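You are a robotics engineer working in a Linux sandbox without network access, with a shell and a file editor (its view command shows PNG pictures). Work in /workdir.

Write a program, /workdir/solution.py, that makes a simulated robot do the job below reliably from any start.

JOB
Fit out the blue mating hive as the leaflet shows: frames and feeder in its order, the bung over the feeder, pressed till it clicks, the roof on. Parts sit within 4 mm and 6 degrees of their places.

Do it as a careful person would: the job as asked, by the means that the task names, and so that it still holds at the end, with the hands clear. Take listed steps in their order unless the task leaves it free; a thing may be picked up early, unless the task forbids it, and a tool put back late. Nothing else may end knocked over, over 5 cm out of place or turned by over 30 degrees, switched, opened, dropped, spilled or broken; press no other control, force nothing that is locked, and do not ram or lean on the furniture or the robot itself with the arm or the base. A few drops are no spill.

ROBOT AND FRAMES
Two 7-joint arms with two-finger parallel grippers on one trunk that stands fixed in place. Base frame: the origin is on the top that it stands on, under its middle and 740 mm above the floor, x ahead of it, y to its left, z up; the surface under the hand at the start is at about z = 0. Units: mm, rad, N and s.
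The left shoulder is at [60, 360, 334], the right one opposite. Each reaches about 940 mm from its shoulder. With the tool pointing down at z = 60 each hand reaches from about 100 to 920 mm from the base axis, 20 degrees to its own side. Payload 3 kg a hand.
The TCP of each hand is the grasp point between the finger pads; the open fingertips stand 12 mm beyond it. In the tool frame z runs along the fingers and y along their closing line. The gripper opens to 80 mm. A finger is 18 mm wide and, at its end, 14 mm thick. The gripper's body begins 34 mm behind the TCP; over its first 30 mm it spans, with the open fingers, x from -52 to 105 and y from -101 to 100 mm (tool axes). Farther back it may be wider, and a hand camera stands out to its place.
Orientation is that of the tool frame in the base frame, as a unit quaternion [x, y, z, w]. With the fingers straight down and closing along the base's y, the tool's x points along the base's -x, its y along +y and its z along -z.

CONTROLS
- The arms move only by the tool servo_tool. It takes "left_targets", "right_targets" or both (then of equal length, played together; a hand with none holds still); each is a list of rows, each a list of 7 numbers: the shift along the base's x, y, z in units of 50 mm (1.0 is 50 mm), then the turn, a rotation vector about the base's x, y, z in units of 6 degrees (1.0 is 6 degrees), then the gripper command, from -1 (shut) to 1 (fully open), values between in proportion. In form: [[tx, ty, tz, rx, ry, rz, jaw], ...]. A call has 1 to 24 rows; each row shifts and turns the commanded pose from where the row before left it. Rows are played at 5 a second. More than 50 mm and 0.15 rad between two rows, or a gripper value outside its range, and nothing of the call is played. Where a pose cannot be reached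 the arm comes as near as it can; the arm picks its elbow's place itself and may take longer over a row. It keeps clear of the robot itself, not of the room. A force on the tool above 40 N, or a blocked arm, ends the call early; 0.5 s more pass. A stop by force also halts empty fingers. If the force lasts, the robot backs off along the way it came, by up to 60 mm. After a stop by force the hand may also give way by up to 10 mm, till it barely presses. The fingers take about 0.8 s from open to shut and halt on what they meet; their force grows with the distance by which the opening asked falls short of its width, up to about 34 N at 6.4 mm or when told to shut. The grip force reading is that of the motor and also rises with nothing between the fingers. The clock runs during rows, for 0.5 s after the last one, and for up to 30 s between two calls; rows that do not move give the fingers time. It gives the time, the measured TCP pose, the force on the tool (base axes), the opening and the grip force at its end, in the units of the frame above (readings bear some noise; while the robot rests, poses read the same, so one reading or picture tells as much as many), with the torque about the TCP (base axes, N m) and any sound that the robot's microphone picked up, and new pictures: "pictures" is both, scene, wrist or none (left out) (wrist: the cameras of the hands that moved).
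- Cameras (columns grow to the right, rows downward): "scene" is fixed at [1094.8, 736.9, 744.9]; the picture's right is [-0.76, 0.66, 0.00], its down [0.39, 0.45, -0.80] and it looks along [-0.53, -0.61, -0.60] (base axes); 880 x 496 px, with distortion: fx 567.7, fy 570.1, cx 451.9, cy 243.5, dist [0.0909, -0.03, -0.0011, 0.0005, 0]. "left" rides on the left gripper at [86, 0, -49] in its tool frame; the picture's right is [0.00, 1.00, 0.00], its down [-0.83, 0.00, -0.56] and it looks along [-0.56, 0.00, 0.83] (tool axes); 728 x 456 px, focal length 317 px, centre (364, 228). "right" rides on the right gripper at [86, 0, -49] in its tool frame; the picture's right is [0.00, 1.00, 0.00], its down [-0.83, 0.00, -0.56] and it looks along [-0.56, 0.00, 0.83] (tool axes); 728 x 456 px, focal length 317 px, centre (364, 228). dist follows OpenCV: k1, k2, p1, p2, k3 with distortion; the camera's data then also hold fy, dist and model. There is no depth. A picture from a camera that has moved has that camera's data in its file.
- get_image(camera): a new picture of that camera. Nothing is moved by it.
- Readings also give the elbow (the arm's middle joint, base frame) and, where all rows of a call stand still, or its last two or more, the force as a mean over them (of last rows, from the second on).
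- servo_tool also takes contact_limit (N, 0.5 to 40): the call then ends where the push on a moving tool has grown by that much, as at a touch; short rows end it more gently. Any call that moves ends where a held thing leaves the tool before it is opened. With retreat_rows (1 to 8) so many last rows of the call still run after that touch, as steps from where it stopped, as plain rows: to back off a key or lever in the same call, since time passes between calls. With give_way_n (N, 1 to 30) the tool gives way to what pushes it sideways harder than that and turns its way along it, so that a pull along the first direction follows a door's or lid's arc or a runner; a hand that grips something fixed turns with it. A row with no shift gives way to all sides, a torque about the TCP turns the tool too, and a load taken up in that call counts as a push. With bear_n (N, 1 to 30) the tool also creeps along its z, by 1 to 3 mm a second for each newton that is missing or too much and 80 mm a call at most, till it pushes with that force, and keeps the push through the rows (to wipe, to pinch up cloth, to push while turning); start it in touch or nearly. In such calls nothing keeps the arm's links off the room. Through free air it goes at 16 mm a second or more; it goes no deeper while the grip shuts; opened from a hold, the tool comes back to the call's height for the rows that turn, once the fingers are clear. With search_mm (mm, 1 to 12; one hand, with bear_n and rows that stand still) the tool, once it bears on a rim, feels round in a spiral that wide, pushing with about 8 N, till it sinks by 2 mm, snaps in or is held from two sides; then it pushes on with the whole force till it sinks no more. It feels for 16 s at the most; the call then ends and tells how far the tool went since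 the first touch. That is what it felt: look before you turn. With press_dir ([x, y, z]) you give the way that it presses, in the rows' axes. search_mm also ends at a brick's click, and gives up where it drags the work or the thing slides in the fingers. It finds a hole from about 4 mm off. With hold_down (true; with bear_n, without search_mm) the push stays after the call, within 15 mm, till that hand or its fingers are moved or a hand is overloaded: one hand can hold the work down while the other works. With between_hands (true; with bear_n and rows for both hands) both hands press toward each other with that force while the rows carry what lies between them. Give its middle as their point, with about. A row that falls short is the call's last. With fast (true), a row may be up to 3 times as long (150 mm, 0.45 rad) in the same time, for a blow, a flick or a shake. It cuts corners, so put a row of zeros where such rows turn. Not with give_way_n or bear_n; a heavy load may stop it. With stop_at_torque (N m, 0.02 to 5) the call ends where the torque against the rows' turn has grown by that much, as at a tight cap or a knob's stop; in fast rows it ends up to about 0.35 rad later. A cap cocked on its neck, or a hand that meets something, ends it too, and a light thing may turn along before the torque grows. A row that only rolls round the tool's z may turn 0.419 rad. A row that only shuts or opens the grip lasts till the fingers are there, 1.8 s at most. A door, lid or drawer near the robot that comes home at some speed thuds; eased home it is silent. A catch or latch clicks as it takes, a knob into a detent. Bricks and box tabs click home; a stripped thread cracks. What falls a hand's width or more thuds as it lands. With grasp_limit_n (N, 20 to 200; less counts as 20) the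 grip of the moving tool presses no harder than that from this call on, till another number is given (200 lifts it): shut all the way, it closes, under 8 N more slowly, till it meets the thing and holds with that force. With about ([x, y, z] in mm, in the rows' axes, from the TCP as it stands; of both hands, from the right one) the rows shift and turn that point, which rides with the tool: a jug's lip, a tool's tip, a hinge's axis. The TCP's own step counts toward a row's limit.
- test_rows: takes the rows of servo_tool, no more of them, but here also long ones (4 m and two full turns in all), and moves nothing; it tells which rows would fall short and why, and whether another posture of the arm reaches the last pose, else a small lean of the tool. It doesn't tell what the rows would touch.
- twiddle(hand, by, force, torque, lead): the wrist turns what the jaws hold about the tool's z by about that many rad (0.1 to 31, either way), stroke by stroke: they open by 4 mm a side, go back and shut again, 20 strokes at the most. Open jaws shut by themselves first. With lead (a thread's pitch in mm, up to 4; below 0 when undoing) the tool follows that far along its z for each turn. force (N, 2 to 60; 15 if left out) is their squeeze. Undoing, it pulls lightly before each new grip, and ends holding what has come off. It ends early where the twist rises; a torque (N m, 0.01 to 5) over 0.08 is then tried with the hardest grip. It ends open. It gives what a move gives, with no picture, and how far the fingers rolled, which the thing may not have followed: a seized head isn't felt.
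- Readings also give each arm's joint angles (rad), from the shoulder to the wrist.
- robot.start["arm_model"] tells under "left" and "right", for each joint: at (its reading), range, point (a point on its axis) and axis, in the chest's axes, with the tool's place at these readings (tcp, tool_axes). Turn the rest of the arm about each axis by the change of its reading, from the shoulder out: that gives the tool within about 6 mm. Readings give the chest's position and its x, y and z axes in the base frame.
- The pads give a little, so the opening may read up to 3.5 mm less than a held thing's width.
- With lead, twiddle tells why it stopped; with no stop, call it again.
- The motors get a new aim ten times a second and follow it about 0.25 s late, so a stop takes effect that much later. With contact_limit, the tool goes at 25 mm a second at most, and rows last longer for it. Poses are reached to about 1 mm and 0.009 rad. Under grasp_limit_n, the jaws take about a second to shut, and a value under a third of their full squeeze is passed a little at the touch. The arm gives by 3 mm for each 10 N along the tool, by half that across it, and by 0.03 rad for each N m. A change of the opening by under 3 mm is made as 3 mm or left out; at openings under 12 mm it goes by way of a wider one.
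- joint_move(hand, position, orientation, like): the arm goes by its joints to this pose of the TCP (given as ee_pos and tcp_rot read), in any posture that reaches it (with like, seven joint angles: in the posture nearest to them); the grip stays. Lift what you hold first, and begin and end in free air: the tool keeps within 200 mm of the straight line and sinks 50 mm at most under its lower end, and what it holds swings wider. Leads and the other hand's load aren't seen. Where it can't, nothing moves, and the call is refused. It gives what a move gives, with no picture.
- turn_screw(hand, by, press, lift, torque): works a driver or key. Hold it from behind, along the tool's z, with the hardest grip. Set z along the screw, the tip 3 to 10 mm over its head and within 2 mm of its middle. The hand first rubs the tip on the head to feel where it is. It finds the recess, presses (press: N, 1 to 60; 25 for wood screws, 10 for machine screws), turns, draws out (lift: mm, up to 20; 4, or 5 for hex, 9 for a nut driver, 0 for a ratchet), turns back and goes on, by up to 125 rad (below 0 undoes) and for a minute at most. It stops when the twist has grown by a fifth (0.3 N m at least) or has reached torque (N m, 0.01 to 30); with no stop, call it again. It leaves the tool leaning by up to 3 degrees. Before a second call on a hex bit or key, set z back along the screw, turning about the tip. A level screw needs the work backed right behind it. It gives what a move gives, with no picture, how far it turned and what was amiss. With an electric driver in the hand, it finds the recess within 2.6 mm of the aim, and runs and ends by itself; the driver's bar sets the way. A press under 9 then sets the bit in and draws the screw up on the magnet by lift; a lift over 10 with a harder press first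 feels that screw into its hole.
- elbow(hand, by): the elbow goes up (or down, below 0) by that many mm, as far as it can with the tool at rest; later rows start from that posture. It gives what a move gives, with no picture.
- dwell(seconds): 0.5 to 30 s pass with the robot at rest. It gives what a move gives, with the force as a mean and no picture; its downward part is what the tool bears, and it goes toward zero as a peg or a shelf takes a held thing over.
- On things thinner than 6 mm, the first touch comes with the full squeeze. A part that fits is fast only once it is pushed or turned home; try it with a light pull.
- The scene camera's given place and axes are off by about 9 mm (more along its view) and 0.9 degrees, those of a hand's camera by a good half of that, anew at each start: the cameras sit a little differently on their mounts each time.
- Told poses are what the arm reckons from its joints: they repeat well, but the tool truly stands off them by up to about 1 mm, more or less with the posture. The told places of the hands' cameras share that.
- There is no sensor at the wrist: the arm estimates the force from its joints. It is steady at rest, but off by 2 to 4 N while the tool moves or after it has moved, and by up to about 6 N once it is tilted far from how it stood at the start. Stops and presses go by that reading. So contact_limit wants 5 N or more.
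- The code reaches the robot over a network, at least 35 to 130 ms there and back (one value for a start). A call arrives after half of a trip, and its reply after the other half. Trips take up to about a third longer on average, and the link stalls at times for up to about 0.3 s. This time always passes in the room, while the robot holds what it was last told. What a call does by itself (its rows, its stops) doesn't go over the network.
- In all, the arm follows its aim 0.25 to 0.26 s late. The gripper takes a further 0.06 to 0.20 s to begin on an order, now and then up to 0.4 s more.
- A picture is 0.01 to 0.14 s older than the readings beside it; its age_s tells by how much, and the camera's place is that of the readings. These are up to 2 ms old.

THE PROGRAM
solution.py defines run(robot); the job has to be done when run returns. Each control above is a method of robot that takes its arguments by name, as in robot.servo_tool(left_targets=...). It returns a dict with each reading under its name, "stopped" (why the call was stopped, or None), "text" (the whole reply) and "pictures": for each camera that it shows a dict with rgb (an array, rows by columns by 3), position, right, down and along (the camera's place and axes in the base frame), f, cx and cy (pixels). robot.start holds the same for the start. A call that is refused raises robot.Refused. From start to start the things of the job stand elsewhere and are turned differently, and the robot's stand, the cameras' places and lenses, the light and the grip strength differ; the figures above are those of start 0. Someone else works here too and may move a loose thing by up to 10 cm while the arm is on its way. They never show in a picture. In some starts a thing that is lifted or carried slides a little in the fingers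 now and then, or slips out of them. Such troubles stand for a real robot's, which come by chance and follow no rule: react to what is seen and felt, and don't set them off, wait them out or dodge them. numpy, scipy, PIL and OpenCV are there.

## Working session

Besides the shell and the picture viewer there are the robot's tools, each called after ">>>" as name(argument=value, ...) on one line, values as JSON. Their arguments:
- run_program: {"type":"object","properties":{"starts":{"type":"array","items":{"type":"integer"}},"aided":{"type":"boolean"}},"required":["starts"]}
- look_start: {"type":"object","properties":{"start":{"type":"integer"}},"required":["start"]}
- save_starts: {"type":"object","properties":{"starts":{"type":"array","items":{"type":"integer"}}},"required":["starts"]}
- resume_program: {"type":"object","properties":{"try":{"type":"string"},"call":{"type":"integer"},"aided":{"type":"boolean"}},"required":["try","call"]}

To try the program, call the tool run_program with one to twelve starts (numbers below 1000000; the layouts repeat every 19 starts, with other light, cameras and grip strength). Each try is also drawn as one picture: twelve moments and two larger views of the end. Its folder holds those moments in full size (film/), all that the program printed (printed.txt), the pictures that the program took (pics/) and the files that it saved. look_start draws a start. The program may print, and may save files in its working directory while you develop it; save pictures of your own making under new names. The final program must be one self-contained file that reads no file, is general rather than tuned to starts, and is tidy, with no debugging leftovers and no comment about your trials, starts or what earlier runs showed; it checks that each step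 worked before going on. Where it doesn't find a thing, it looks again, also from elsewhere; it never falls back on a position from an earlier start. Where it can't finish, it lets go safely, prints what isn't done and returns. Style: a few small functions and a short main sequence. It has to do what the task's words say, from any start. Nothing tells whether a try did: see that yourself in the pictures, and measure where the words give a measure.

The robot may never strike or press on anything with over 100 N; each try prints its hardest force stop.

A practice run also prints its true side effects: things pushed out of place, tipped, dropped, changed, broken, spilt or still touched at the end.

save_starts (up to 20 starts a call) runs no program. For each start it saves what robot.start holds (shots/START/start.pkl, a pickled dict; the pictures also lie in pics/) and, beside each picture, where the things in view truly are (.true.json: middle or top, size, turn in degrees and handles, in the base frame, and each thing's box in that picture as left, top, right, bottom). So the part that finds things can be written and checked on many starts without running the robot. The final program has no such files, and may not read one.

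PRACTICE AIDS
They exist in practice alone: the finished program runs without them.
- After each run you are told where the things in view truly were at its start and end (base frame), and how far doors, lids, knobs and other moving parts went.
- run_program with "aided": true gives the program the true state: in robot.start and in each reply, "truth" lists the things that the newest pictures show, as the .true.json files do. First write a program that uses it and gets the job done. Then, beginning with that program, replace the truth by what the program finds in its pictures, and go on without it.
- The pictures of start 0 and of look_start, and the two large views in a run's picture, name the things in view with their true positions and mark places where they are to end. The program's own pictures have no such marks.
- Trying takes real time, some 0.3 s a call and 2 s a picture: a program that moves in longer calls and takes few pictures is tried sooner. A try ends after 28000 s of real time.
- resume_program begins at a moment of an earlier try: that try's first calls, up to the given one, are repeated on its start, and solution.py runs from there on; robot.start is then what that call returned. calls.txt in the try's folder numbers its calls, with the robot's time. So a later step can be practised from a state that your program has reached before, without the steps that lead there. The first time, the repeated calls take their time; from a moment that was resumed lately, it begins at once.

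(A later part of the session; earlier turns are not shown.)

```bash
cd /workdir && cat src/s5_job.py
```

```text
# ---------------------------------------------------------------- finding things

LOOSE = (5, 5, 2, 1, 1, 5)            # spreads of a pose: of a thing that was roughly seen,
ASKEW = (5, 5, 4, 7, 7, 5)            # of one that may lean on something,
STANDING = (8, 8, .2, .05, .05, 3)    # of the hive on the table,
KNOWN = (2, 2, .6, .12, .12, .8)      # of a thing that was seen from near by,
HELD = (1.5, .1, 1, .15, 1, .12)      # and of a part between the fingers, in the tool's axes
NEAR, FAR = (8, 5, 3, 2), (22, 14, 8, 5, 3, 2)


class Bench:
    """Both arms and the kit. One arm works at a time; the other waits at its side."""

    def __init__(self, robot):
        self.arms = [Arm(robot, 'left'), Arm(robot, 'right')]
        self.kit = Kit()

    def park(self, arm):
        home = tool(320, 600 * arm.side, 430, arm.easy_yaw((320, 600 * arm.side)))
        if not close(arm.T, home, 30, 30):
            arm.travel(home, self.kit)

    def use(self, arm):
        self.park(self.arms[arm is self.arms[0]])
        return arm

    def look_down(self, x, y, distance=380, arm=None):
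        """A view of a place on the table from above."""
        arm = arm or self.arms[int(y < -60)]
        poses = [arm.aimed((x, y, 0), distance, yaw, lean) for lean in (30, 15, 0) for yaw in (0, -60 * arm.side)]
        arm.set_opening(80)
        self.use(arm).travel(max(poses, key=lambda T: min(arm.ease(T), 15)), self.kit)
        return arm.look()


def best(marked):
    return max(marked, key=lambda pair: pair[0], default=(0, None))


def rate(kit, view, thing, T):
    """Fits a thing near the pose T; gives a mark from 0 to 1 and the fitted pose."""
    blockers = kit.placed(thing)
    guess = Guess(thing.shape, T, LOOSE)
    fit([view], [guess], blockers, (5, 3, 2))
    taken = any(norm(other[:3, 3] - guess.T[:3, 3]) < 8 and shape.colour == thing.shape.colour
                for shape, other in blockers)
    return guess.support * (1 + tint(view, thing.shape, guess.T, blockers)) / 2 * (not taken), guess.T


def candidates(kit, view, thing):
    """Poses at which a thing may be in this view."""
    area = (180, 760), (view.eye[1, 3] - 560, view.eye[1, 3] + 560)
    feeder = kit.frames[-1]
    if thing in kit.frames[:-1] and thing.local is None:
        return [feeder.T @ pose(40 * k) for k in range(-5, 6)]
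    errors = (0, -12, 12) if view.slack[0] > 1 else (0,)
    found = [T for z in errors for T in search(view, thing.shape, thing.floor + z, area, thing.turn, 5)]
    if thing is kit.stand:
        for T in search(view, BUNG, kit.bung.floor, area, 1, 3):
            found += search(view, STAND, 0, T[:2, 3:] + (-60, 60), 360, 2)
    if thing in (kit.stand, kit.crown):
        found += [T @ pose(yaw=180) for T in found]
    if thing is kit.bung:
        found.append(kit.stand.T @ pose(-50, 0, thing.floor))
    if thing.local is not None:
        found += [thing.T, *(thing.outside(seat, 0) for seat in thing.seats())]
    return found


def spot(kit, views, thing):
    """The mark and the pose of the best match for a thing; one that is partly hidden counts less."""
    matches = []
    for view in views:
        for mark, T in (rate(kit, view, thing, T) for T in candidates(kit, view, thing)):
            shown = view.shows(apply(T, top_probes(thing.shape)[0]), view.eye, kit.placed(thing)).mean()
            matches.append((mark * min(1, .5 + .6 * shown), T))
    return best(matches)


def find(bench, thing, views=()):
    """Finds a thing in the given views or from other places; a doubtful match gets a closer look."""
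    places = [] if thing.local is None else [thing.T[:2, 3]]
    places += [(x, y, 470) for x in (540, 400) for y in (150, 520, -250)]
    for views in chain([views], ([bench.look_down(*place)] for place in places)):
        mark, T = spot(bench.kit, views, thing)
        if .45 < mark < .74:
            x, y, _ = T[:3, 3]
            again, other = spot(bench.kit, [bench.look_down(x, y + 110 * np.sign(y - 200), 360)], thing)
            mark, T = (mark + again) / 2 + .12 if again and close(T, other, 6, 360) else again, other
        if mark > .66:
            return thing.put(T)
    raise Setback(f'the {thing.name} is not to be seen')


def measure(kit, view, thing, starts, sigma=LOOSE):
    """Fits a thing that is expected near one of these poses; gives the share of its edges found and the pose."""
    fits, shifts = [], [(0, 0, NEAR), (0, 0, FAR), (7, 0, NEAR), (-7, 0, NEAR), (0, 7, NEAR), (0, -7, NEAR)]
    for (x, y, reaches), T in product(shifts, starts):
        guess = Guess(thing.shape, pose(x, y) @ T, sigma)
        fit([view], [guess], kit.placed(thing), reaches)
        fits.append((guess.support, guess.T))
        if guess.support > .85:
            break
    return best(fits)


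def refresh(bench, thing, arm=None):
    """Measures a thing that lies flat anew."""
    view = bench.look_down(*thing.T[:2, 3], 420, arm)
    support, T = measure(bench.kit, view, thing, [thing.flat()], STANDING)
    if support > .65:
        thing.put(T)
    else:
        find(bench, thing, [view])


def calibrate(bench, arm, overview):
    """Measures how the camera truly sits on the hand, from views of the hive from several sides."""
    hive, views = bench.kit.hive, [overview]
    middle = apply(hive.T, [0, 0, 100])
    for turn, wish in ((90, 0), (0, 25), (-90, -5)):
        poses = [arm.aimed(middle, 320, arm.easy_yaw(middle) + turn * arm.side, lean)
                 for lean in sorted(range(-25, 45, 5), key=lambda lean: abs(lean - wish))]
        bench.use(arm).travel(max(poses, key=lambda T: min(arm.ease(T), 25)), bench.kit)
        views.append(arm.look())

    def trial(offset, turn):
        mount = arm.mount @ pose(z=offset[2])
        for view in views:
            view.eye = view.tool @ mount
        guess = Guess(hive.shape, pose(*hive.T[:2, 3] + offset[:2], hive.floor, heading(hive.T) + turn), STANDING)
        mount = mount @ fit(views, [guess], reaches=(16, 10, 6, 4, 3, 2))
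        return 2 * guess.found - guess.sought, (guess, mount)

    spread = np.diag([9, 9, 14])
    for offsets in ([(0, 0, 0)], [*spread, *-spread], [*spread, *-spread]):
        guess, arm.mount = best(trial(offset, turn) for offset in offsets for turn in (0, 180))[1]
        hive.put(guess.T)
        if guess.support > .85:
            break
    if guess.support < .7:
        raise Setback(f'the {arm.name} camera could not be calibrated')
    overview.eye = overview.tool @ arm.mount
    arm.slack = overview.slack = (.5, .15)


def survey(bench):
    """Calibrates both cameras and finds all things."""
    kit, views = bench.kit, []
    for arm, y in zip(bench.arms[::-1], (-230, 340)):
        arm.travel(arm.aimed((510, y, 0), 540, 0, 30), kit)
        views.append(arm.look())
    find(bench, kit.hive, views)
    for arm, view in zip(bench.arms[::-1], views):
        calibrate(bench, arm, view)
    for thing in (kit.stand, kit.frames[-1], *kit.parts):
        if thing.local is None:
            find(bench, thing, views)
    for part in (kit.hive, *kit.parts):
        part.home = part.T
    for frame in kit.frames:
        kit.things.append(Thing('rack', RACK_BAY, 0, 180))
        kit.things[-1].put(frame.T)


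# ---------------------------------------------------------------- taking and putting

def hand_room(kit, part, T):
    """How much room the hand has at this pose; the fingers need less than its body."""
    body, tips = apply(T, HAND.points), apply(T, finger_points(part.opening))
    return min(kit.room(body, part), kit.room(tips, part) + 8, body[:, 2].min() - 10)


def canted(angle):
    """A sideways tilt of the tool about its pads."""
    return pose(z=8) @ pose(roll=angle) @ pose(z=-8)


def plan(bench, part, holds, goals):
    """The best arm, hold, cant and goal for taking a part to one of the goals, each a list of poses; or None."""
    choices = []
    for dislike, hold in holds:
        rooms = {cant: hand_room(bench.kit, part, part.T @ hold @ canted(cant)) for cant in part.cants}
        cant = max(rooms, key=lambda cant: min(rooms[cant], 7) - abs(cant) / 20)
        start = part.T @ hold @ canted(cant)
        for k, goal in enumerate(goals if rooms[cant] > 3 else []):
            room = min(rooms[cant], *(hand_room(bench.kit, part, T @ hold) for T in goal))
            for arm in bench.arms:
                poses = start, raised(start, 60), *(T @ hold for T in goal)
                ease = min(min(arm.ease(T), 2 * bench.kit.room(arm.wrist(T), part) - 12) for T in poses)
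                way = abs(wrap(heading(goal[0]) - heading(part.T))) + norm((goal[0] - part.T)[:2, 3])
                mark = 2 * min(room, 14) + min(ease, 30) - dislike - way / 30 + 5 * (arm.side > 0)
                if room > -4 and ease > 0:
                    choices.append((mark, (arm, hold, canted(cant), k)))
    return best(choices)[1]


def take(bench, part, arm, hold, cant):
    """Looks at the part from close by and takes it; tells False where it has been moved."""
    kit = bench.kit
    arm.set_opening(part.opening)
    bench.use(arm).travel(raised(part.T @ hold @ cant, 60), kit)
    view, expected = arm.look(), part.T
    support, T = measure(kit, view, part, [expected, part.flat()])
    if support < .7:
        support, T = best([(support + .05, T), measure(kit, view, part, [expected, part.flat()], ASKEW)])
    if support < .6:
        find(bench, part)
        return False
    part.put(pose(*T[:3, 3], heading(expected)) if part.turn == 1 else T)
    if not close(expected, part.T, 12, 8):
        return False
    grasp = part.T @ hold @ cant
    arm.move(raised(grasp, 35))
    if arm.feel(grasp, 5) > 3:
        arm.move(raised(arm.T, 50))
        raise Setback(f'something is in the way of the {part.name}')
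    arm.fingers(0)
    if abs(arm.opening - part.width + .5) > 2.5:
        let_go(arm, part)
        raise Setback(f'the fingers missed the {part.name}')
    arm.load, arm.clicked = part, False
    part.home = part.T if close(part.T, part.home, 12, 360) else part.home
    part.put(arm.T @ centred(inv(arm.T @ inv(cant)) @ part.T, hold), arm)
    arm.follow([raised(arm.T, 5), *arm.line(raised(arm.T, 10), raised(arm.T @ inv(cant), 24), 15, 6)])
    return True


def centred(grip, hold):
    """The part's pose in the tool's axes once the fingers have shut and squared it."""
    x, _, z, _, tilt, _ = step_between(np.eye(4), grip @ hold)
    return pose(x, 0, z, pitch=tilt) @ inv(hold)


def release(arm, part):
    if arm.load:
        arm.load = None
        part.put(part.T)
    arm.fingers(part.opening if part.opening > 30 else part.width + 5)


def let_go(arm, part):
    """Opens the fingers and lifts the hand off the part."""
    release(arm, part)
    arm.move(raised(arm.T, 60) @ pose(z=-10))


def set_down(bench, arm, part, goal):
    """Stands the held part at a pose, or on what it meets there."""
    target = goal @ inv(part.local)
    arm.travel(raised(target, 25 + part.droop), bench.kit)
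    above = arm.feel(raised(target, -1), 2.5, 7)
    if part.droop and above > 6:    # it hangs nose down, and lies flat as it is drawn backward
        arm.feel(pose(*goal[:3, 1] * -above) @ target, 2, 15)
    let_go(arm, part)


def shift(bench, part, goals):
    """Stands a part at one of these poses."""
    for _ in range(3):
        choice = plan(bench, part, part.holds(), [[T] for T in goals])
        if not choice:
            break
        arm, hold, cant, k = choice
        if take(bench, part, arm, hold, cant):
            return set_down(bench, arm, part, goals[k])
    raise Setback(f'the {part.name} cannot be taken')


# ---------------------------------------------------------------- fitting

NUDGES = [(0, 0, 0), (.5, .8, 1), (-.5, -.8, -1), (-1, 1.2, 2), (1, -1.2, -2)]


def line_up(kit, arm, part):
    """Measures the held part and its host in one picture; tells whether the host is where it was."""
    view, trials = arm.look(), []
    for looser, reaches in ((1, (12, *NEAR)), (4, FAR)):
        held = Guess(part.shape, part.T, np.multiply(HELD, looser), arm.T)
        host = Guess(part.host.shape, part.host.flat(), np.multiply(KNOWN, (looser, looser, 1, 1, 1, looser)))
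        fit([view], [held, host], kit.placed(part, part.host), reaches)
        trials.append((held.support + host.support - looser / 25, (held, host)))
        if min(held.support, host.support) > .78:
            break
    held, host = best(trials)[1]
    if held.support < .53:
        arm.move(raised(arm.T, 40))
        raise Setback(f'the {part.name} has shifted in the fingers')
    part.put(held.T, arm)
    if host.support > .55:
        part.host.put(host.T, part.host.parent)
    return host.support > .55 or host.sought < 30


def enter_corner_first(arm, part, seat):
    """Lowers one corner of a snug board into its host, draws it into the host's corner and levels it."""
    corner = pose(*part.shape.corners.max(0)[:2])
    steps = (-3, 13, 2, 4), (-3, 3, 2, 4), (2.5, 3, 2, 4), (2.5, 3, 0, 4), (2.5, 3, 0, 0), (1, -1, 0, 0)
    poses = [part.outside(seat, height) @ corner @ pose(aside, aside, 0, 0, pitch, -roll) @ inv(part.local @ corner)
             for aside, height, pitch, roll in steps]
    arm.move(poses[0])
    arm.play([T for A, B in pairwise(poses) for T in [*arm.line(A, B, 2.5, 1), B]], contact_limit=14)


def enter_straight(arm, part, seat, nudge):
    """Moves the part in along its way, aside by the nudge; a peg that meets the rim feels round for its hole."""
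    def target(distance):
        aside = part.host.T[:3, :3] @ (nudge * (1 - np.abs(part.way)))
        return pose(*aside) @ part.outside(seat, distance) @ inv(part.local)

    arm.move(target(part.stops[1] - 3))
    arm.feel(target(max(part.depth - 8, part.short, 1)), 1.8, 8)
    if part.peg and part.distance(seat) > part.depth - 3:
        arm.play([arm.T] * 3, bear_n=8, search_mm=3, press_dir=[0, 0, -1])
        return
    for force in (9, 12):
        if part.short + 1.5 < part.distance(seat) < part.depth - 3:
            arm.feel(target(part.short - .5), 4 if part.depth > 30 else 1.5, force)


def insert(kit, arm, part, seat):
    """Brings the held part to its seat; where it is blocked, it backs off and lines up anew."""
    far, near = part.stops
    arm.travel(part.outside(seat, far) @ inv(part.local), kit)
    for nudge in NUDGES if line_up(kit, arm, part) else []:
        arm.move(part.outside(seat, near) @ inv(part.local), 20)
        line_up(kit, arm, part)
        if part is kit.crown:
            enter_corner_first(arm, part, seat)
        else:
            enter_straight(arm, part, seat, nudge)
        if arm.clicked or part.distance(seat) < part.short + (2.5 if part.short else 4.5):
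            return
    arm.move(part.outside(seat, far) @ inv(part.local), 20)
    raise Setback(f'the {part.name} does not find its seat')


def press(arm):
    """Presses the held bung down till it clicks."""
    arm.play([arm.T] * 8, bear_n=30, press_dir=[0, 0, -1])
    for step in (1, 2):
        if not arm.clicked:
            arm.play(arm.line(arm.T, raised(arm.T, -16), step))
    if not arm.clicked:
        raise Setback('the bung did not click')


def push_home(bench, part, arm=None):
    """Pushes the end of a part's handle with the shut fingertips."""
    touch = raised(tool(0, part.shape.corners[:, 1].min() - 12, 2.5, 90, part.lean), 15)
    start = part.outside(part.seat, part.distance(part.seat) + 8) @ touch
    if arm:
        release(arm, part)
        arm.move(start)
    else:
        arm = bench.use(max(bench.arms, key=lambda arm: arm.ease(start)))
        arm.travel(start, bench.kit)
    arm.fingers(0)
    arm.feel(part.outside(part.seat, -1) @ touch, 2, 12)
    arm.move(pose(*part.host.T[:3, :3] @ part.way * 10) @ arm.T)
    arm.move(raised(arm.T, 60))
    return seated(bench.kit, arm, part, part.seat)


def seated(kit, arm, part, seat):
    """Looks whether the part sits in its seat, and notes where it is."""
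    view, guesses = arm.look(), []
    for distance in (0, min(part.depth, 12)):
        own, host = Guess(part.shape, part.outside(seat, distance), LOOSE), Guess(part.host.shape, part.host.T, KNOWN)
        fit([view], [own, host], kit.placed(part, part.host))
        guesses.append((own.support, own, host))
    support, own, host = best(guesses)
    part.put(own.T)
    if support < .55:
        raise Setback(f'the {part.name} is not seen in its place')
    if host.support > .55:
        part.host.put(host.T, part.host.parent)
    return part.settle(3 if host.support > .55 else 8)


def clear_front(bench):
    """Makes room for the slide: the hive's front turned outward, the block on the crown board."""
    kit = bench.kit
    hive, block, slide, crown = kit.hive, kit.block, kit.slide, kit.crown
    lane = np.mgrid[-85:86:10, -290:-100:10, 15:16].reshape(3, -1).T
    needed = np.vstack([lane, apply(block.seat @ pose(y=-block.short) @ block.hold(90, block.lean), HAND.points)])
    if abs(wrap(heading(hive.T) - 90)) > 20 or kit.room(apply(hive.T, needed), hive, block, slide) < -4:
        y = hive.T[1, 3]
        views = [bench.look_down(450, y + side, 450) for side in (-150, 120)]
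        covered = covered_table(views, kit.placed(), ((270, 540), (y - 290, y + 290)))
        hand = apply(slide.T @ slide.hold(90, 0), HAND.points)

        def free(T):
            room = min(kit.room(apply(T, needed), hive, block, slide) + 8, 3 * hive.shape.gap(T, covered),
                       kit.room(apply(T, hive.shape.corners), hive), hive.shape.gap(T, hand))
            return room - norm(T[:2, 3] - (400, y)) / 100

        places = (pose(x, y + dy, 0, 90) for x in range(360, 421, 5) for dy in range(-120, 121, 4))
        shift(bench, hive, [max(places, key=free)])
        refresh(bench, hive)
    if block.shape.gap(block.T, apply(hive.T, lane)) < 5:
        refresh(bench, crown)
        shift(bench, block, [crown.T @ pose(x, 0, 8, 90 - heading(crown.T)) for x in (-85, 75)])


def plan_fitting(bench, part):
    goals = [[part.outside(seat, d) for d in (part.stops[0], part.short)] for seat in part.seats()]
    return plan(bench, part, [(0, part.hold(90, part.lean))] if part.short else part.holds(), goals)


def make_ready(bench, part):
    """Lays a part on the slide's mat, turned so that it can be taken with the hold that fits it in."""
    kit, now, places = bench.kit, part.T, []
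    x, y, _ = apply(kit.slide.home, kit.slide.shape.middle)
    for aside, turn in product((0, 45, 90), range(0, 181, 15)):
        part.put(pose(x, y + aside, part.floor, turn) @ pose(*-part.shape.middle[:2]))
        if kit.room(apply(part.T, part.shape.points), part) > 5 and plan_fitting(bench, part):
            places.append(part.T)
    part.put(now)
    shift(bench, part, places)


def install(bench, part):
    """Takes a part to its seat and tells whether it sits there; False also where it was only made ready."""
    kit = bench.kit
    if (part is not kit.bung or any(arm.clicked for arm in bench.arms)) and part.settle():
        return True
    if part.short:
        distance = part.distance(part.seat)
        if distance < part.depth - 3 and close(part.T, part.outside(part.seat, distance), 5, 8):
            return push_home(bench, part)
    if part is kit.slide:
        clear_front(bench)
    choice = plan_fitting(bench, part)
    if not choice and part.short:
        return make_ready(bench, part)
    if not choice:
        raise Setback(f'the {part.name} cannot be taken')
    arm, hold, cant, k = choice
    seat = part.seats()[k]
    if part is kit.roof:
        refresh(bench, kit.hive, arm)
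    if not take(bench, part, arm, hold, cant):
        return False
    insert(kit, arm, part, seat)
    if part.short:
        return push_home(bench, part, arm)
    if part is kit.bung:
        press(arm)
    let_go(arm, part)
    return seated(kit, arm, part, seat)


def put_back(bench):
    """Stands what the hands hold where it was taken from."""
    for arm in bench.arms:
        if arm.load:
            set_down(bench, arm, arm.load, arm.load.home)


def attempt(bench, part):
    """Installs a part; after a setback it looks for the hive and the part again and starts anew."""
    lost = False
    for _ in range(6):
        try:
            if lost:
                put_back(bench)
                refresh(bench, bench.kit.hive)
                find(bench, part)
            lost = False
            if install(bench, part):
                return
        except Setback as trouble:
            print(f'Trying again, as {trouble}.')
            lost = True
    raise Setback(f'the {part.name} would not go into its place')


def run(robot):
    bench = Bench(robot)
    to_do = list(bench.kit.parts)
    try:
        survey(bench)
        while to_do:
            attempt(bench, to_do[0])
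            to_do.pop(0)
    except (Setback, robot.Refused) as trouble:
        print(f'Stopped, as {trouble}. Not fitted:', ', '.join(part.name for part in to_do))
    with suppress(Setback, robot.Refused):
        put_back(bench)
        for arm in bench.arms:
            bench.park(arm)
```

```bash
cd /workdir && ls; ls dev; cat dev/build.py dev/hook.py dev/ed.py dev/tr.sh dev/cmp.py; ls -d runs/* tries/* 2>/dev/null | tail -30
```

```text
dev
pics
runs
shots
solution.py
src
start0
v
armx.py
build.py
calib_sift.py
cmp.py
dims.py
dv.py
e1.py
e2.py
e3.py
e4.py
ed.py
exp_head.py
hook.py
lib0.py
marg.py
meas.py
mock.py
mocks.sh
moved.py
p1_geom.py
p3_fit.py
sheet.py
tr.sh
# python3 dev/build.py [final | only=<layout>:<i,j,..>;... | state=<file>]
import sys,glob,base64,pickle
src=''.join(open(f).read() for f in sorted(glob.glob('/workdir/src/s[1-9]*.py')))
if 'final' not in sys.argv:
    cfg=''
    for a in sys.argv[1:]:
        k,v=a.split('=',1)
        if k=='only':
            for item in v.split(';'):
                l,ids=item.split(':'); key=0 if l=='*' else round(pickle.load(open(f'/workdir/shots/{l}/start.pkl','rb'))['left_ee_pos'][1])
                cfg+=f"DEV['ONLY'][{key}]={[int(i) for i in ids.split(',') if i]}\n"
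        if k=='repeat': cfg+=f"DEV['REPEAT'],DEV['ERR']={v}\n"
        if k=='state': cfg+=f"DEV['STATE']={base64.b64encode(open(v,'rb').read())!r}\n"
    src+=open('/workdir/dev/hook.py').read().replace('#DEVCONFIG\n',cfg)
open('/workdir/solution.py','w').write(src); compile(src,'s','exec'); print(len(src.splitlines()),'lines')


# ================================================================ DEV ONLY
import pickle, sys, time, zlib, traceback, base64
np.set_printoptions(suppress=True, linewidth=200, precision=1, floatmode='fixed')
DEV = dict(ONLY={}, STATE=None, TRIES=2)
#DEVCONFIG
TR = open('trace.txt', 'w', buffering=1)
def tr(*a): print(*a, file=TR)
def P6(T): return np.r_[T[:3, 3], Rotation.from_matrix(T[:3, :3]).as_euler('ZYX', degrees=True)]
class Recorder:
    def __init__(s, robot):
        s.robot, s.start, s.Refused, s.n, s.t, s.truth = robot, robot.start, robot.Refused, 0, 0, None
        s.f = open('log.pkl', 'wb'); s.dump('start', {}, robot.start)
    def dump(s, name, args, r):
        q = dict(r); q['pictures'] = {c: {**p, 'rgb': zlib.crc32(np.ascontiguousarray(p['rgb']).tobytes())} for c, p in (r.get('pictures') or {}).items()}
        pickle.dump((name, args, q), s.f); s.f.flush()
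    def __getattr__(s, name):
        def call(**args):
            r = getattr(s.robot, name)(**args); s.n += 1; s.dump(name, args, r)
            st = '>'.join(f.name for f in traceback.extract_stack()[:-1] if f.name not in ('run', 'attempt', 'install', 'play', 'follow', '<module>', 'look', 'main', 'dev_run') and f.filename == run.__code__.co_filename)
            if name == 'get_image':
                tr(f'#{s.n} {st} PIC {args["camera"]}'); s.truth = r.get('truth')
            else:
                s.t = r['time_s']; hs = [h for h in ('left', 'right') if args.get(h + '_targets') or args.get('hand') == h] or ['left']
                for h in hs:
                    T = pose(*r[h + '_ee_pos']); T[:3, :3] = Rotation.from_quat(r[h + '_tcp_rot']).as_matrix()
                    o = {k: v for k, v in args.items() if not k.endswith('_targets') and v}
                    extra = {k: v for k, v in r.items() if not k.startswith(('stops so', 'stopped in', 'left', 'right', 'chest', 'pictures', 'text', 'time_s', 'truth', 'taken')) and v is not None}
                    tr(f'#{s.n} t{s.t:.0f} {st} {h[0]}{len(args.get(h + "_targets", []))}', o or '', np.r_[T[:3, 3], tool_angles(T)], 'F', np.array(r[h + '_force']), 'w', r[h + '_gripper_width'], extra or '')
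            return r
        return call
_fit = fit
def fit(views, guesses, *a, **k):
    before = [g.T for g in guesses]; out = _fit(views, guesses, *a, **k); who = sys._getframe(1).f_code.co_name
    if who not in ('rate', 'trial', 'measure'):
        for g, B in zip(guesses, before): tr(f'    {who} {g.shape.colour} {g.found}/{g.sought}', P6(g.T), 'moved', step_between(np.eye(4), inv(B) @ g.T))
        if len(guesses) == 2: tr('    rel', P6(inv(guesses[1].T) @ guesses[0].T))
    return out
_put = Thing.put
def put(s, T, parent=None):
    who = sys._getframe(1).f_code.co_name; _put(s, T, parent)
    L = sys._getframe(1).f_locals
    if who in ('find', 'take', 'refresh', 'calibrate') and parent is None: tr(f'    put {who} {s.name}', P6(T), 'mark %.2f' % L.get('mark', L.get('support', 0)))
Thing.put = put
_attempt = attempt
def state(bench):
    k = bench.kit; idx = lambda p: None if p is None else p.name if isinstance(p, Arm) else k.things.index(p)
    return dict(arms=[(a.mount, a.jaw) for a in bench.arms], things=[(t.local, idx(t.parent)) for t in k.things], homes=[getattr(t, 'home', None) for t in k.things])
def restore(bench, S):
    k = bench.kit
    for a, (m, j) in zip(bench.arms, S['arms']): a.mount, a.jaw, a.slack = m, j, (.5, .15)
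    while len(k.things) < len(S['things']): k.things.append(Thing('rack', RACK_BAY, 0, 180))
    for t, (l, p) in zip(k.things, S['things']): t.local, t.parent = l, None if p is None else k.things[p]
    for t, h in zip(k.things, S['homes']): t.home = h
    for t in k.things:
        if t.parent is not None: t.floor = t.host.floor + t.seat[2, 3]; t.shape = t.fitted or t.shape
def attempt(bench, part):
    R = bench.arms[0].robot; i = bench.kit.parts.index(part)
    only = DEV['ONLY'].get(round(R.start['left_ee_pos'][1]), DEV['ONLY'].get(0))
    if only is not None and i not in only: return
    pickle.dump(state(bench), open(f'state_{i}_{R.n}.pkl', 'wb')); tr(f'=== {i} {part.name} from call {R.n}')
    try: _attempt(bench, part)
    finally: print(f'{i}@{R.t:.0f}', end=' ')
_insert, _line_up = insert, line_up
def insert(kit, arm, part, seat):
    global line_up
    rng = np.random.default_rng(1); R = arm.robot
    def line_up(kit, arm, part):
        ok = _line_up(kit, arm, part); e = rng.normal(0, 1, 3) * DEV['ERR']; count[0] += 1
        if ok: part.host.put(part.host.T @ pose(e[0], e[1], 0, .4 * e[2]), part.host.parent); tr('    ERR', e)
        return ok
    for k in range(DEV.get('REPEAT', 0)):
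        count = [0]
        try: _insert(kit, arm, part, seat); print(f'{count[0] - 1}({part.distance(seat):.1f})', end=' ')
        except Setback: print('X', end=' '); continue
        arm.move(raised(arm.T, part.stops[0] - part.distance(seat)), 15)
    line_up = _line_up; _insert(kit, arm, part, seat)
_run = run
def run(robot):
    global survey
    if DEV['STATE']:
        S = pickle.loads(base64.b64decode(DEV['STATE'])); survey = lambda bench: restore(bench, S)
        robot.start['pictures'] = {h: dict(position=[0, 0, 0], right=[1, 0, 0], down=[0, 1, 0], along=[0, 0, 1], rgb=np.zeros(1)) for h in ('left', 'right')}
    _run(Recorder(robot))
class Ed:
    def __init__(s,p): s.p='/workdir/'+p; s.s=open(s.p).read()
    def rep(s,a,b):
        assert s.s.count(a)==1,(s.s.count(a),a); s.s=s.s.replace(a,b); return s.save()
    def between(s,a,b,new):
        i=s.s.index(a); j=s.s.index(b,i) if b else len(s.s); s.s=s.s[:i]+new+s.s[j:]; return s.save()
    def save(s): open(s.p,'w').write(s.s); return s
G,P,S,A,J=[Ed('src/'+f) for f in ('s1_geom.py','s2_parts.py','s3_see.py','s4_arm.py','s5_job.py')]
#!/bin/bash
# compact trace: dev/tr.sh run from to
sed -E 's/"(left|right) joints allow[^]]*\],? ?//; s/.stops so far.: .[^N]*N.,? ?//; s/\{.fast.: True\}/fast/; s/\{.contact_limit.: ([0-9]+)\}/cl\1/; s/, .stopped in row [0-9]+ \([a-z ]*\).: ("[^"]*"|\x27[^\x27]*\x27)//; s/stopped in row ([0-9]+) \([a-z ]*\): /r\1 /; s/the force on the tool changed by as much as was asked[^"]*/TOUCH/; s/; the commanded pose[^\x27"]*//; s/\{\}//; s/ +/ /g; s/\[ /[/g; s/-0\.0([] ])/0\1/g; s/\.0([] ])/\1/g' /workdir/runs/$1*/trace.txt | awk -v a=${2:-0} -v b=${3:-9999} '/^#/{n=substr($1,2)+0} n>=a&&n<=b' | cut -c1-${W:-200}
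# trace with truth: python3 dev/cmp.py run from to words
exec(open('dev/dv.py').read())
import subprocess,re
run,a,b,words=sys.argv[1],int(sys.argv[2]),int(sys.argv[3]),sys.argv[4].split(',')
L=readlog(run); lines=subprocess.run(['dev/tr.sh',run,str(a),str(b)],capture_output=True,text=True,env={**os.environ,'W':'140'}).stdout.splitlines()
prev=None
for i,l in enumerate(lines):
    m=re.match(r'#(\d+) t\d',l); l=l.replace("'stopped': ",'')
    if m:
        n=int(m[1]); r=L[n][2]; h='left' if L[n][1].get('left_targets') else 'right'
        t=[(t['name'][:5],*map(int,t['centre']),int(t['yaw']),t['tilt']) for t in r.get('truth',[]) if any(w in t['name'] for w in words) and norm(np.subtract(t['centre'],r[h+'_ee_pos'])[:2])<(20 if 'frame' in t['name'] else 200)]
        l=re.sub(r' t\d+ ',' ',l); l=re.sub(r' w [\d.]+','',l)
        if t!=prev: l+=' '+str(t).replace(',','').replace("'",'')
        prev=t
    elif 'PIC' in l: l=l.split()[0]+' PIC'
    print(re.sub(r'moved.*','',l))
runs/009_start31
runs/009_start34
runs/010_start38
runs/010_start39
runs/010_start40
runs/010_start41
runs/010_start42
runs/010_start43
runs/010_start44
runs/010_start45
runs/010_start46
runs/010_start47
runs/010_start48
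runs/010_start49
runs/011_start49
runs/012_start49
runs/013_start40
runs/014_start43
runs/015_start50
runs/015_start51
runs/015_start52
runs/015_start53
runs/015_start54
runs/015_start55
runs/015_start56
runs/015_start57
runs/015_start58
runs/015_start59
runs/015_start60
runs/015_start61
```

```bash
cd /workdir && cat dev/dv.py v/t32.py v/t42.py v/t40.py; cat dev/mocks.sh; wc -l dev/mock.py
```

```text
# dev helpers on top of the solution's source parts
import sys,json,glob,pickle,time,os
for _f in sorted(glob.glob('/workdir/src/s[1-9]*.py')): exec(compile(open(_f).read(),_f,'exec'))
np.set_printoptions(suppress=True,linewidth=200,precision=2)
def loadpic(f):
    j=json.load(open(f[:-4]+'.json')); j['rgb']=cv2.imread(f)[...,::-1]; return j
CAMERA=pose(86,0,-49,90,0,-34.3)
def mkview(j,mount=np.eye(4),opening=80):
    told=pose(*j['position']); told[:3,:3]=Rotation.from_matrix(np.array([j['right'],j['down'],j['along']]).T).as_matrix()
    return View(j,told@inv(CAMERA),CAMERA@mount,opening)
def loadviews(run,mounts=None,opening=80,first=False):
    V={}
    for f in sorted(glob.glob(f'{run}/pics/*.png')):
        n,h=f.split('/')[-1][:-4].split('_')
        if h=='scene' or (n=='000' and not first): continue
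        v=mkview(loadpic(f),mounts[h] if mounts else np.eye(4),opening); v.hand=h; V[int(n),h[0]]=v
    return V
def mounts0():
    cal=pickle.load(open('/workdir/runs/003_start0/cal.pkl','rb'))
    return {h:twist(np.r_[x[:3],np.degrees(x[3:6])]) for h,x in cal.items()}
def untwist(T): return step_between(np.eye(4),T)
def draw(v,items,crop=True,sc=2,eye=None,blockers=(),r=1):
    eye=v.eye if eye is None else eye
    im=cv2.resize((255*(v.rgb[...,::-1]/255)**.7).astype(np.uint8),None,fx=sc,fy=sc,interpolation=cv2.INTER_CUBIC); A=[np.zeros((0,2))]
    for k,(sh,T) in enumerate(items):
        i,px,n,o=visible_edges(v,eye,sh,T,[*items[:k],*items[k+1:],*blockers]); A.append(px)
        for p in px: cv2.circle(im,tuple(((p+.5)*sc*16-8).astype(int)),int(16*r),[(255,255,0),(255,0,255),(0,255,0)][k%3],-1,cv2.LINE_AA,4)
    A=np.vstack(A)
    if crop and len(A):
        a=np.maximum(A.min(0)-12,0)*sc; b=(A.max(0)+12)*sc; im=im[int(a[1]):int(b[1]),int(a[0]):int(b[0])]
    return im
def stack(ims,horiz=False):
    if horiz: return stack([i.transpose(1,0,2) for i in ims]).transpose(1,0,2)
    w=max(i.shape[1] for i in ims)
    return np.vstack([np.pad(i,((0,4),(0,w-i.shape[1]),(0,0))) for i in ims])
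def flow(ims,W=1500):
    rows=[[]]
    for i in ims:
        if rows[-1] and sum(j.shape[1]+4 for j in rows[-1])+i.shape[1]>W: rows.append([])
        rows[-1].append(i)
    return stack([stack(r,True) for r in rows])
def ortho(v,T,ex,ey,o,xr,yr,sc,grid=10,eye=None):
    X,Y=np.meshgrid(np.arange(xr[0],xr[1],1/sc),np.arange(yr[1],yr[0],-1/sc))
    uv=v.project(apply(T,np.array(o)+X[...,None]*np.array(ex)+Y[...,None]*np.array(ey)),v.eye if eye is None else eye).astype(np.float32)
    im=cv2.remap(np.ascontiguousarray(v.rgb[...,::-1]),uv[...,0],uv[...,1],cv2.INTER_CUBIC).clip(0,255)
    im=(255*(im/255.)**.7).astype(np.uint8); g=im.copy()
    for x in range(int(np.ceil(xr[0]/grid))*grid,int(xr[1]),grid):
        c=int(round((x-xr[0])*sc)); cv2.line(g,(c,0),(c,im.shape[0]),(0,255,255),1)
        if sc*grid>35 or x%(2*grid)==0:
            for q in (im,g): cv2.putText(q,str(x),(c+1,10),0,.35,(0,255,0),1)
    for y in range(int(np.ceil(yr[0]/grid))*grid,int(yr[1]),grid):
        c=int(round((yr[1]-y)*sc)); cv2.line(g,(0,c),(im.shape[1],c),(0,255,255),1)
        for q in (im,g): cv2.putText(q,str(y),(0,c-1),0,.35,(0,255,0),1)
    return cv2.addWeighted(im,.72,g,.28,0)
EX,EY,EZ=np.eye(3)
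def truth(start):
    """true poses (my origins) of a layout"""
    T={}
    for c in ('scene','left','right'):
        for t in json.load(open(f'/workdir/shots/{start%19}/pics/000_{c}.true.json'))['things']:
            T[t['name'],tuple(t['centre'])]=t
    out=[]
    for (n,c),t in T.items():
        P=pose(c[0],c[1],t['foot_top_z'][0],t['yaw'])
        if n=='hive body': out.append(('hive',P@pose(y=9)))
        elif n=='floor slide': out.append(('slide',P@pose(y=-42)))
        elif n=='entrance block': out.append(('block',pose(c[0],c[1],10,t['yaw'])@pose(y=5)))
        elif 'frame' in n: out.append(({'y':'yellow','b':'brown','f':'green'}[n[0]],raised(P,94)))
        elif n=='crown board': out.append(('crown',P))
        elif n=='queen cage': out.append(('cage',P))
        elif n=='cork bung': out+=[('bung',P),('stand',pose(c[0],c[1],0,t['yaw']-90)@pose(50))]
        elif n=='hive roof': out.append(('roof',pose(c[0],c[1],10,t['yaw'])))
    return out
SH=dict(hive=hive_shape(),slide=SLIDE,block=BLOCK,yellow=frame_shape('yellow',16),brown=frame_shape('brown',16),green=frame_shape('green',24),crown=crown_shape(),cage=CAGE,bung=BUNG,stand=STAND,roof=roof_shape())
def loadsets():
    out=[]
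    for st,k,rgb,T,eye in pickle.load(open('/workdir/v/sets.pkl','rb')):
        out.append((st,k,View(dict(rgb=rgb,f=317,cx=364,cy=228),T,inv(T)@eye,80)))
    return out
TURN=dict(hive=180,slide=360,block=360,yellow=180,brown=180,green=180,crown=360,cage=180,bung=1,stand=360,roof=180)
FLOOR=dict(hive=0,slide=10,block=10,yellow=116,brown=116,green=116,crown=10,cage=11,bung=21,stand=0,roof=10)
import zlib
def readlog(run):
    f=open(sorted(glob.glob(f'/workdir/runs/{run}*/log.pkl'),key=len)[0],'rb'); L=[]
    while True:
        try: L.append(pickle.load(f))
        except EOFError: return L
def runviews(run,mounts=None):
    """call number -> View, with .hand and .truth"""
    d=sorted(glob.glob(f'/workdir/runs/{run}*'),key=len)[0]; L=readlog(run); V={}
    if mounts is None:
        S=pickle.load(open(sorted(glob.glob(d+'/state_*.pkl'))[0],'rb')); mounts=dict(zip(('left','right'),[m for m,_ in S['arms']]))
    pics={}
    for f in glob.glob(d+'/pics/*.png'):
        im=np.ascontiguousarray(cv2.imread(f)[...,::-1]); pics[zlib.crc32(im.tobytes())]=im
    for n,(name,args,r) in enumerate(L):
        if name!='get_image': last=r; continue
        h=args['camera']; p=dict(r['pictures'][h]); p['rgb']=pics[p['rgb']]
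        T=pose(*last[h+'_ee_pos']); T[:3,:3]=Rotation.from_quat(last[h+'_tcp_rot']).as_matrix()
        v=V[n]=View(p,T,mounts[h],last[h+'_gripper_width']); v.hand=h; v.truth=r.get('truth')
    return V
def loadkit(f):
    S=pickle.load(open(glob.glob('/workdir/runs/'+f)[0],'rb')); k=Kit()
    while len(k.things)<len(S['things']): k.things.append(Thing('rack',RACK_BAY,0,180))
    for t,(l,p) in zip(k.things,S['things']): t.local,t.parent=l,None if p is None else k.things[p]
    return k
def P6(T): return np.r_[T[:3,3],Rotation.from_matrix(T[:3,:3]).as_euler('ZYX',degrees=True)].round(1)
def show(v,sc=1): return cv2.resize((255*(v.rgb[...,::-1]/255)**.8).astype(np.uint8),None,fx=sc,fy=sc,interpolation=cv2.INTER_CUBIC)
def overviews():
    out=[(st,[v for s,k,v in loadsets() if s==st and k[0]==1]) for st in (5,15,2,10,13,9)]
    for r in sorted(glob.glob('/workdir/runs/*/state_*.pkl')):
        d=r.split('/')[-2]
        if d not in [o[-1] for o in out if len(o)>2]:
            V=runviews(d)
            if 2 in V and 4 in V: out.append((int(d.split('start')[1]),[V[2],V[4]],d))
    return [o[:2] for o in out]
class Replay:
    class Refused(Exception): pass
    def __init__(s,run):
        d=sorted(glob.glob(f'/workdir/runs/{run}*'),key=len)[0]; s.L=readlog(run); s.n=0; s.pics={}
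        for f in glob.glob(d+'/pics/*.png'):
            im=np.ascontiguousarray(cv2.imread(f)[...,::-1]); s.pics[zlib.crc32(im.tobytes())]=im
        s.start=s.L[0][2]
    def __getattr__(s,name):
        def call(**a):
            s.n+=1; nm,args,r=s.L[s.n]
            if nm!=name: raise EOFError(f'replay diverged at {s.n}')
            return {**r,'pictures':{c:{**p,'rgb':s.pics[p['rgb']]} for c,p in r['pictures'].items()}}
        return call
exec(open('dev/dv.py').read())
def sheet(run,ns,crop=None,sc=1):
    V=runviews(run); ims=[]
    for n in ns:
        im=show(V[n],sc)
        if crop: im=im[crop[2]*sc:crop[3]*sc,crop[0]*sc:crop[1]*sc].copy()
        cv2.putText(im,str(n),(4,16),0,.6,(0,255,0),2); ims.append(im)
        print(n,[(t['name'][:8],t['centre'],t['yaw'],t['tilt']) for t in V[n].truth or [] if any(w in t['name'] for w in WANT)])
    return ims
if __name__=='__main__':
    WANT=sys.argv[3].split(',') if len(sys.argv)>3 else []
    cv2.imwrite('v/a.png',flow(sheet(sys.argv[1],[int(n) for n in sys.argv[2].split(',')],eval(sys.argv[4]) if len(sys.argv)>4 else None),1500))
exec(open('dev/dv.py').read())
import re
def lineups(run,n):
    t=open(glob.glob(f'runs/{run}*/trace.txt')[0]).read().split(f'#{n} ')[1].split('\n#')[0]
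    return [(m[1],pose(*map(float,m[2].split()))) for m in re.finditer(r'(?:line_up|seated) (\w+) \d+/\d+ \[([^\]]*)\]',t)]
if __name__=='__main__':
    run=sys.argv[1]; S=pickle.load(open(glob.glob('runs/'+sys.argv[2])[0],'rb')); V=runviews(run,dict(zip(('left','right'),[m for m,_ in S['arms']]))); ims=[]
    for n in map(int,sys.argv[3].split(',')):
        U=lineups(run,n); names=sys.argv[4].split(',')
        im=draw(V[n],[(SH[k],T) for k,(_,T) in zip(names,U)],sc=2,r=1.2,crop=False); c=eval(sys.argv[5]) if len(sys.argv)>5 else (0,728,0,456)
        ims.append(im[2*c[2]:2*c[3],2*c[0]:2*c[1]])
    cv2.imwrite('v/a.png',flow(ims))
# in-hand changes from truth
exec(open('dev/dv.py').read())
import re
for d in sorted(os.path.dirname(f) for f in glob.glob('runs/'+sys.argv[1]+'*/log.pkl')):
    run=d.split('/')[-1]; L=readlog(run); held={}
    for n,(name,a,r) in enumerate(L):
        if name!='servo_tool' or not r.get('truth'): continue
        for h in ('left','right'):
            if not a.get(h+'_targets'): continue
            T=pose(*r[h+'_ee_pos']); T[:3,:3]=Rotation.from_quat(r[h+'_tcp_rot']).as_matrix()
            if a[h+'_targets'][-1][-1]>-.99: held.pop(h,None); continue
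            if h not in held:
                if r[h+'_gripper_width']<5: continue
                t=min([t for t in r['truth'] if any(w in t['name'] for w in ('slide','entrance','frame','crown','cage','bung','roof','body'))],key=lambda t:norm(np.array(t['centre'])-T[:3,3])-(60 if 'slide' in t['name'] and T[2,3]<45 else 0)*0)
                k=[i for i,u in enumerate(r['truth']) if u is t][0]
                held[h]=[t['name'],apply(inv(T),t['centre']),t['tilt'],n,t['centre']]; continue
            nm,loc,tilt,n0,c=held[h]
            cand=[t for t in r['truth'] if t['name']==nm]
            if not cand: continue
            t=min(cand,key=lambda t:norm(apply(inv(T),t['centre'])-loc))
            l2=apply(inv(T),t['centre'])
            if norm(l2-loc)>2.6 or r[h+'_gripper_width']<5:
                print(run,n,f'(grip {n0})',nm,'moved',(l2-loc).round(0),'tilt',tilt,'->',t['tilt'],'w',r[h+'_gripper_width'],t['centre'],'rows',len(a[h+'_targets']),str(r['stopped'])[:40])
                if r[h+'_gripper_width']<5: held.pop(h); continue
            held[h]=[nm,l2,t['tilt'],n0,c]
#!/bin/bash
cd /workdir; export OMP_NUM_THREADS=1; a=("$@"); n=$(( (${#a[@]}+1)/2 ))
(timeout 570 python3 dev/mock.py ${a[@]:0:$n} > v/m1.txt 2>&1 &  timeout 570 python3 dev/mock.py ${a[@]:$n} > v/m2.txt 2>&1; wait); cat v/m1.txt v/m2.txt | grep -v -e ' grip ' -e ' seat ' -e ' down ' -e '== start' | cut -c1-130
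137 dev/mock.py
```

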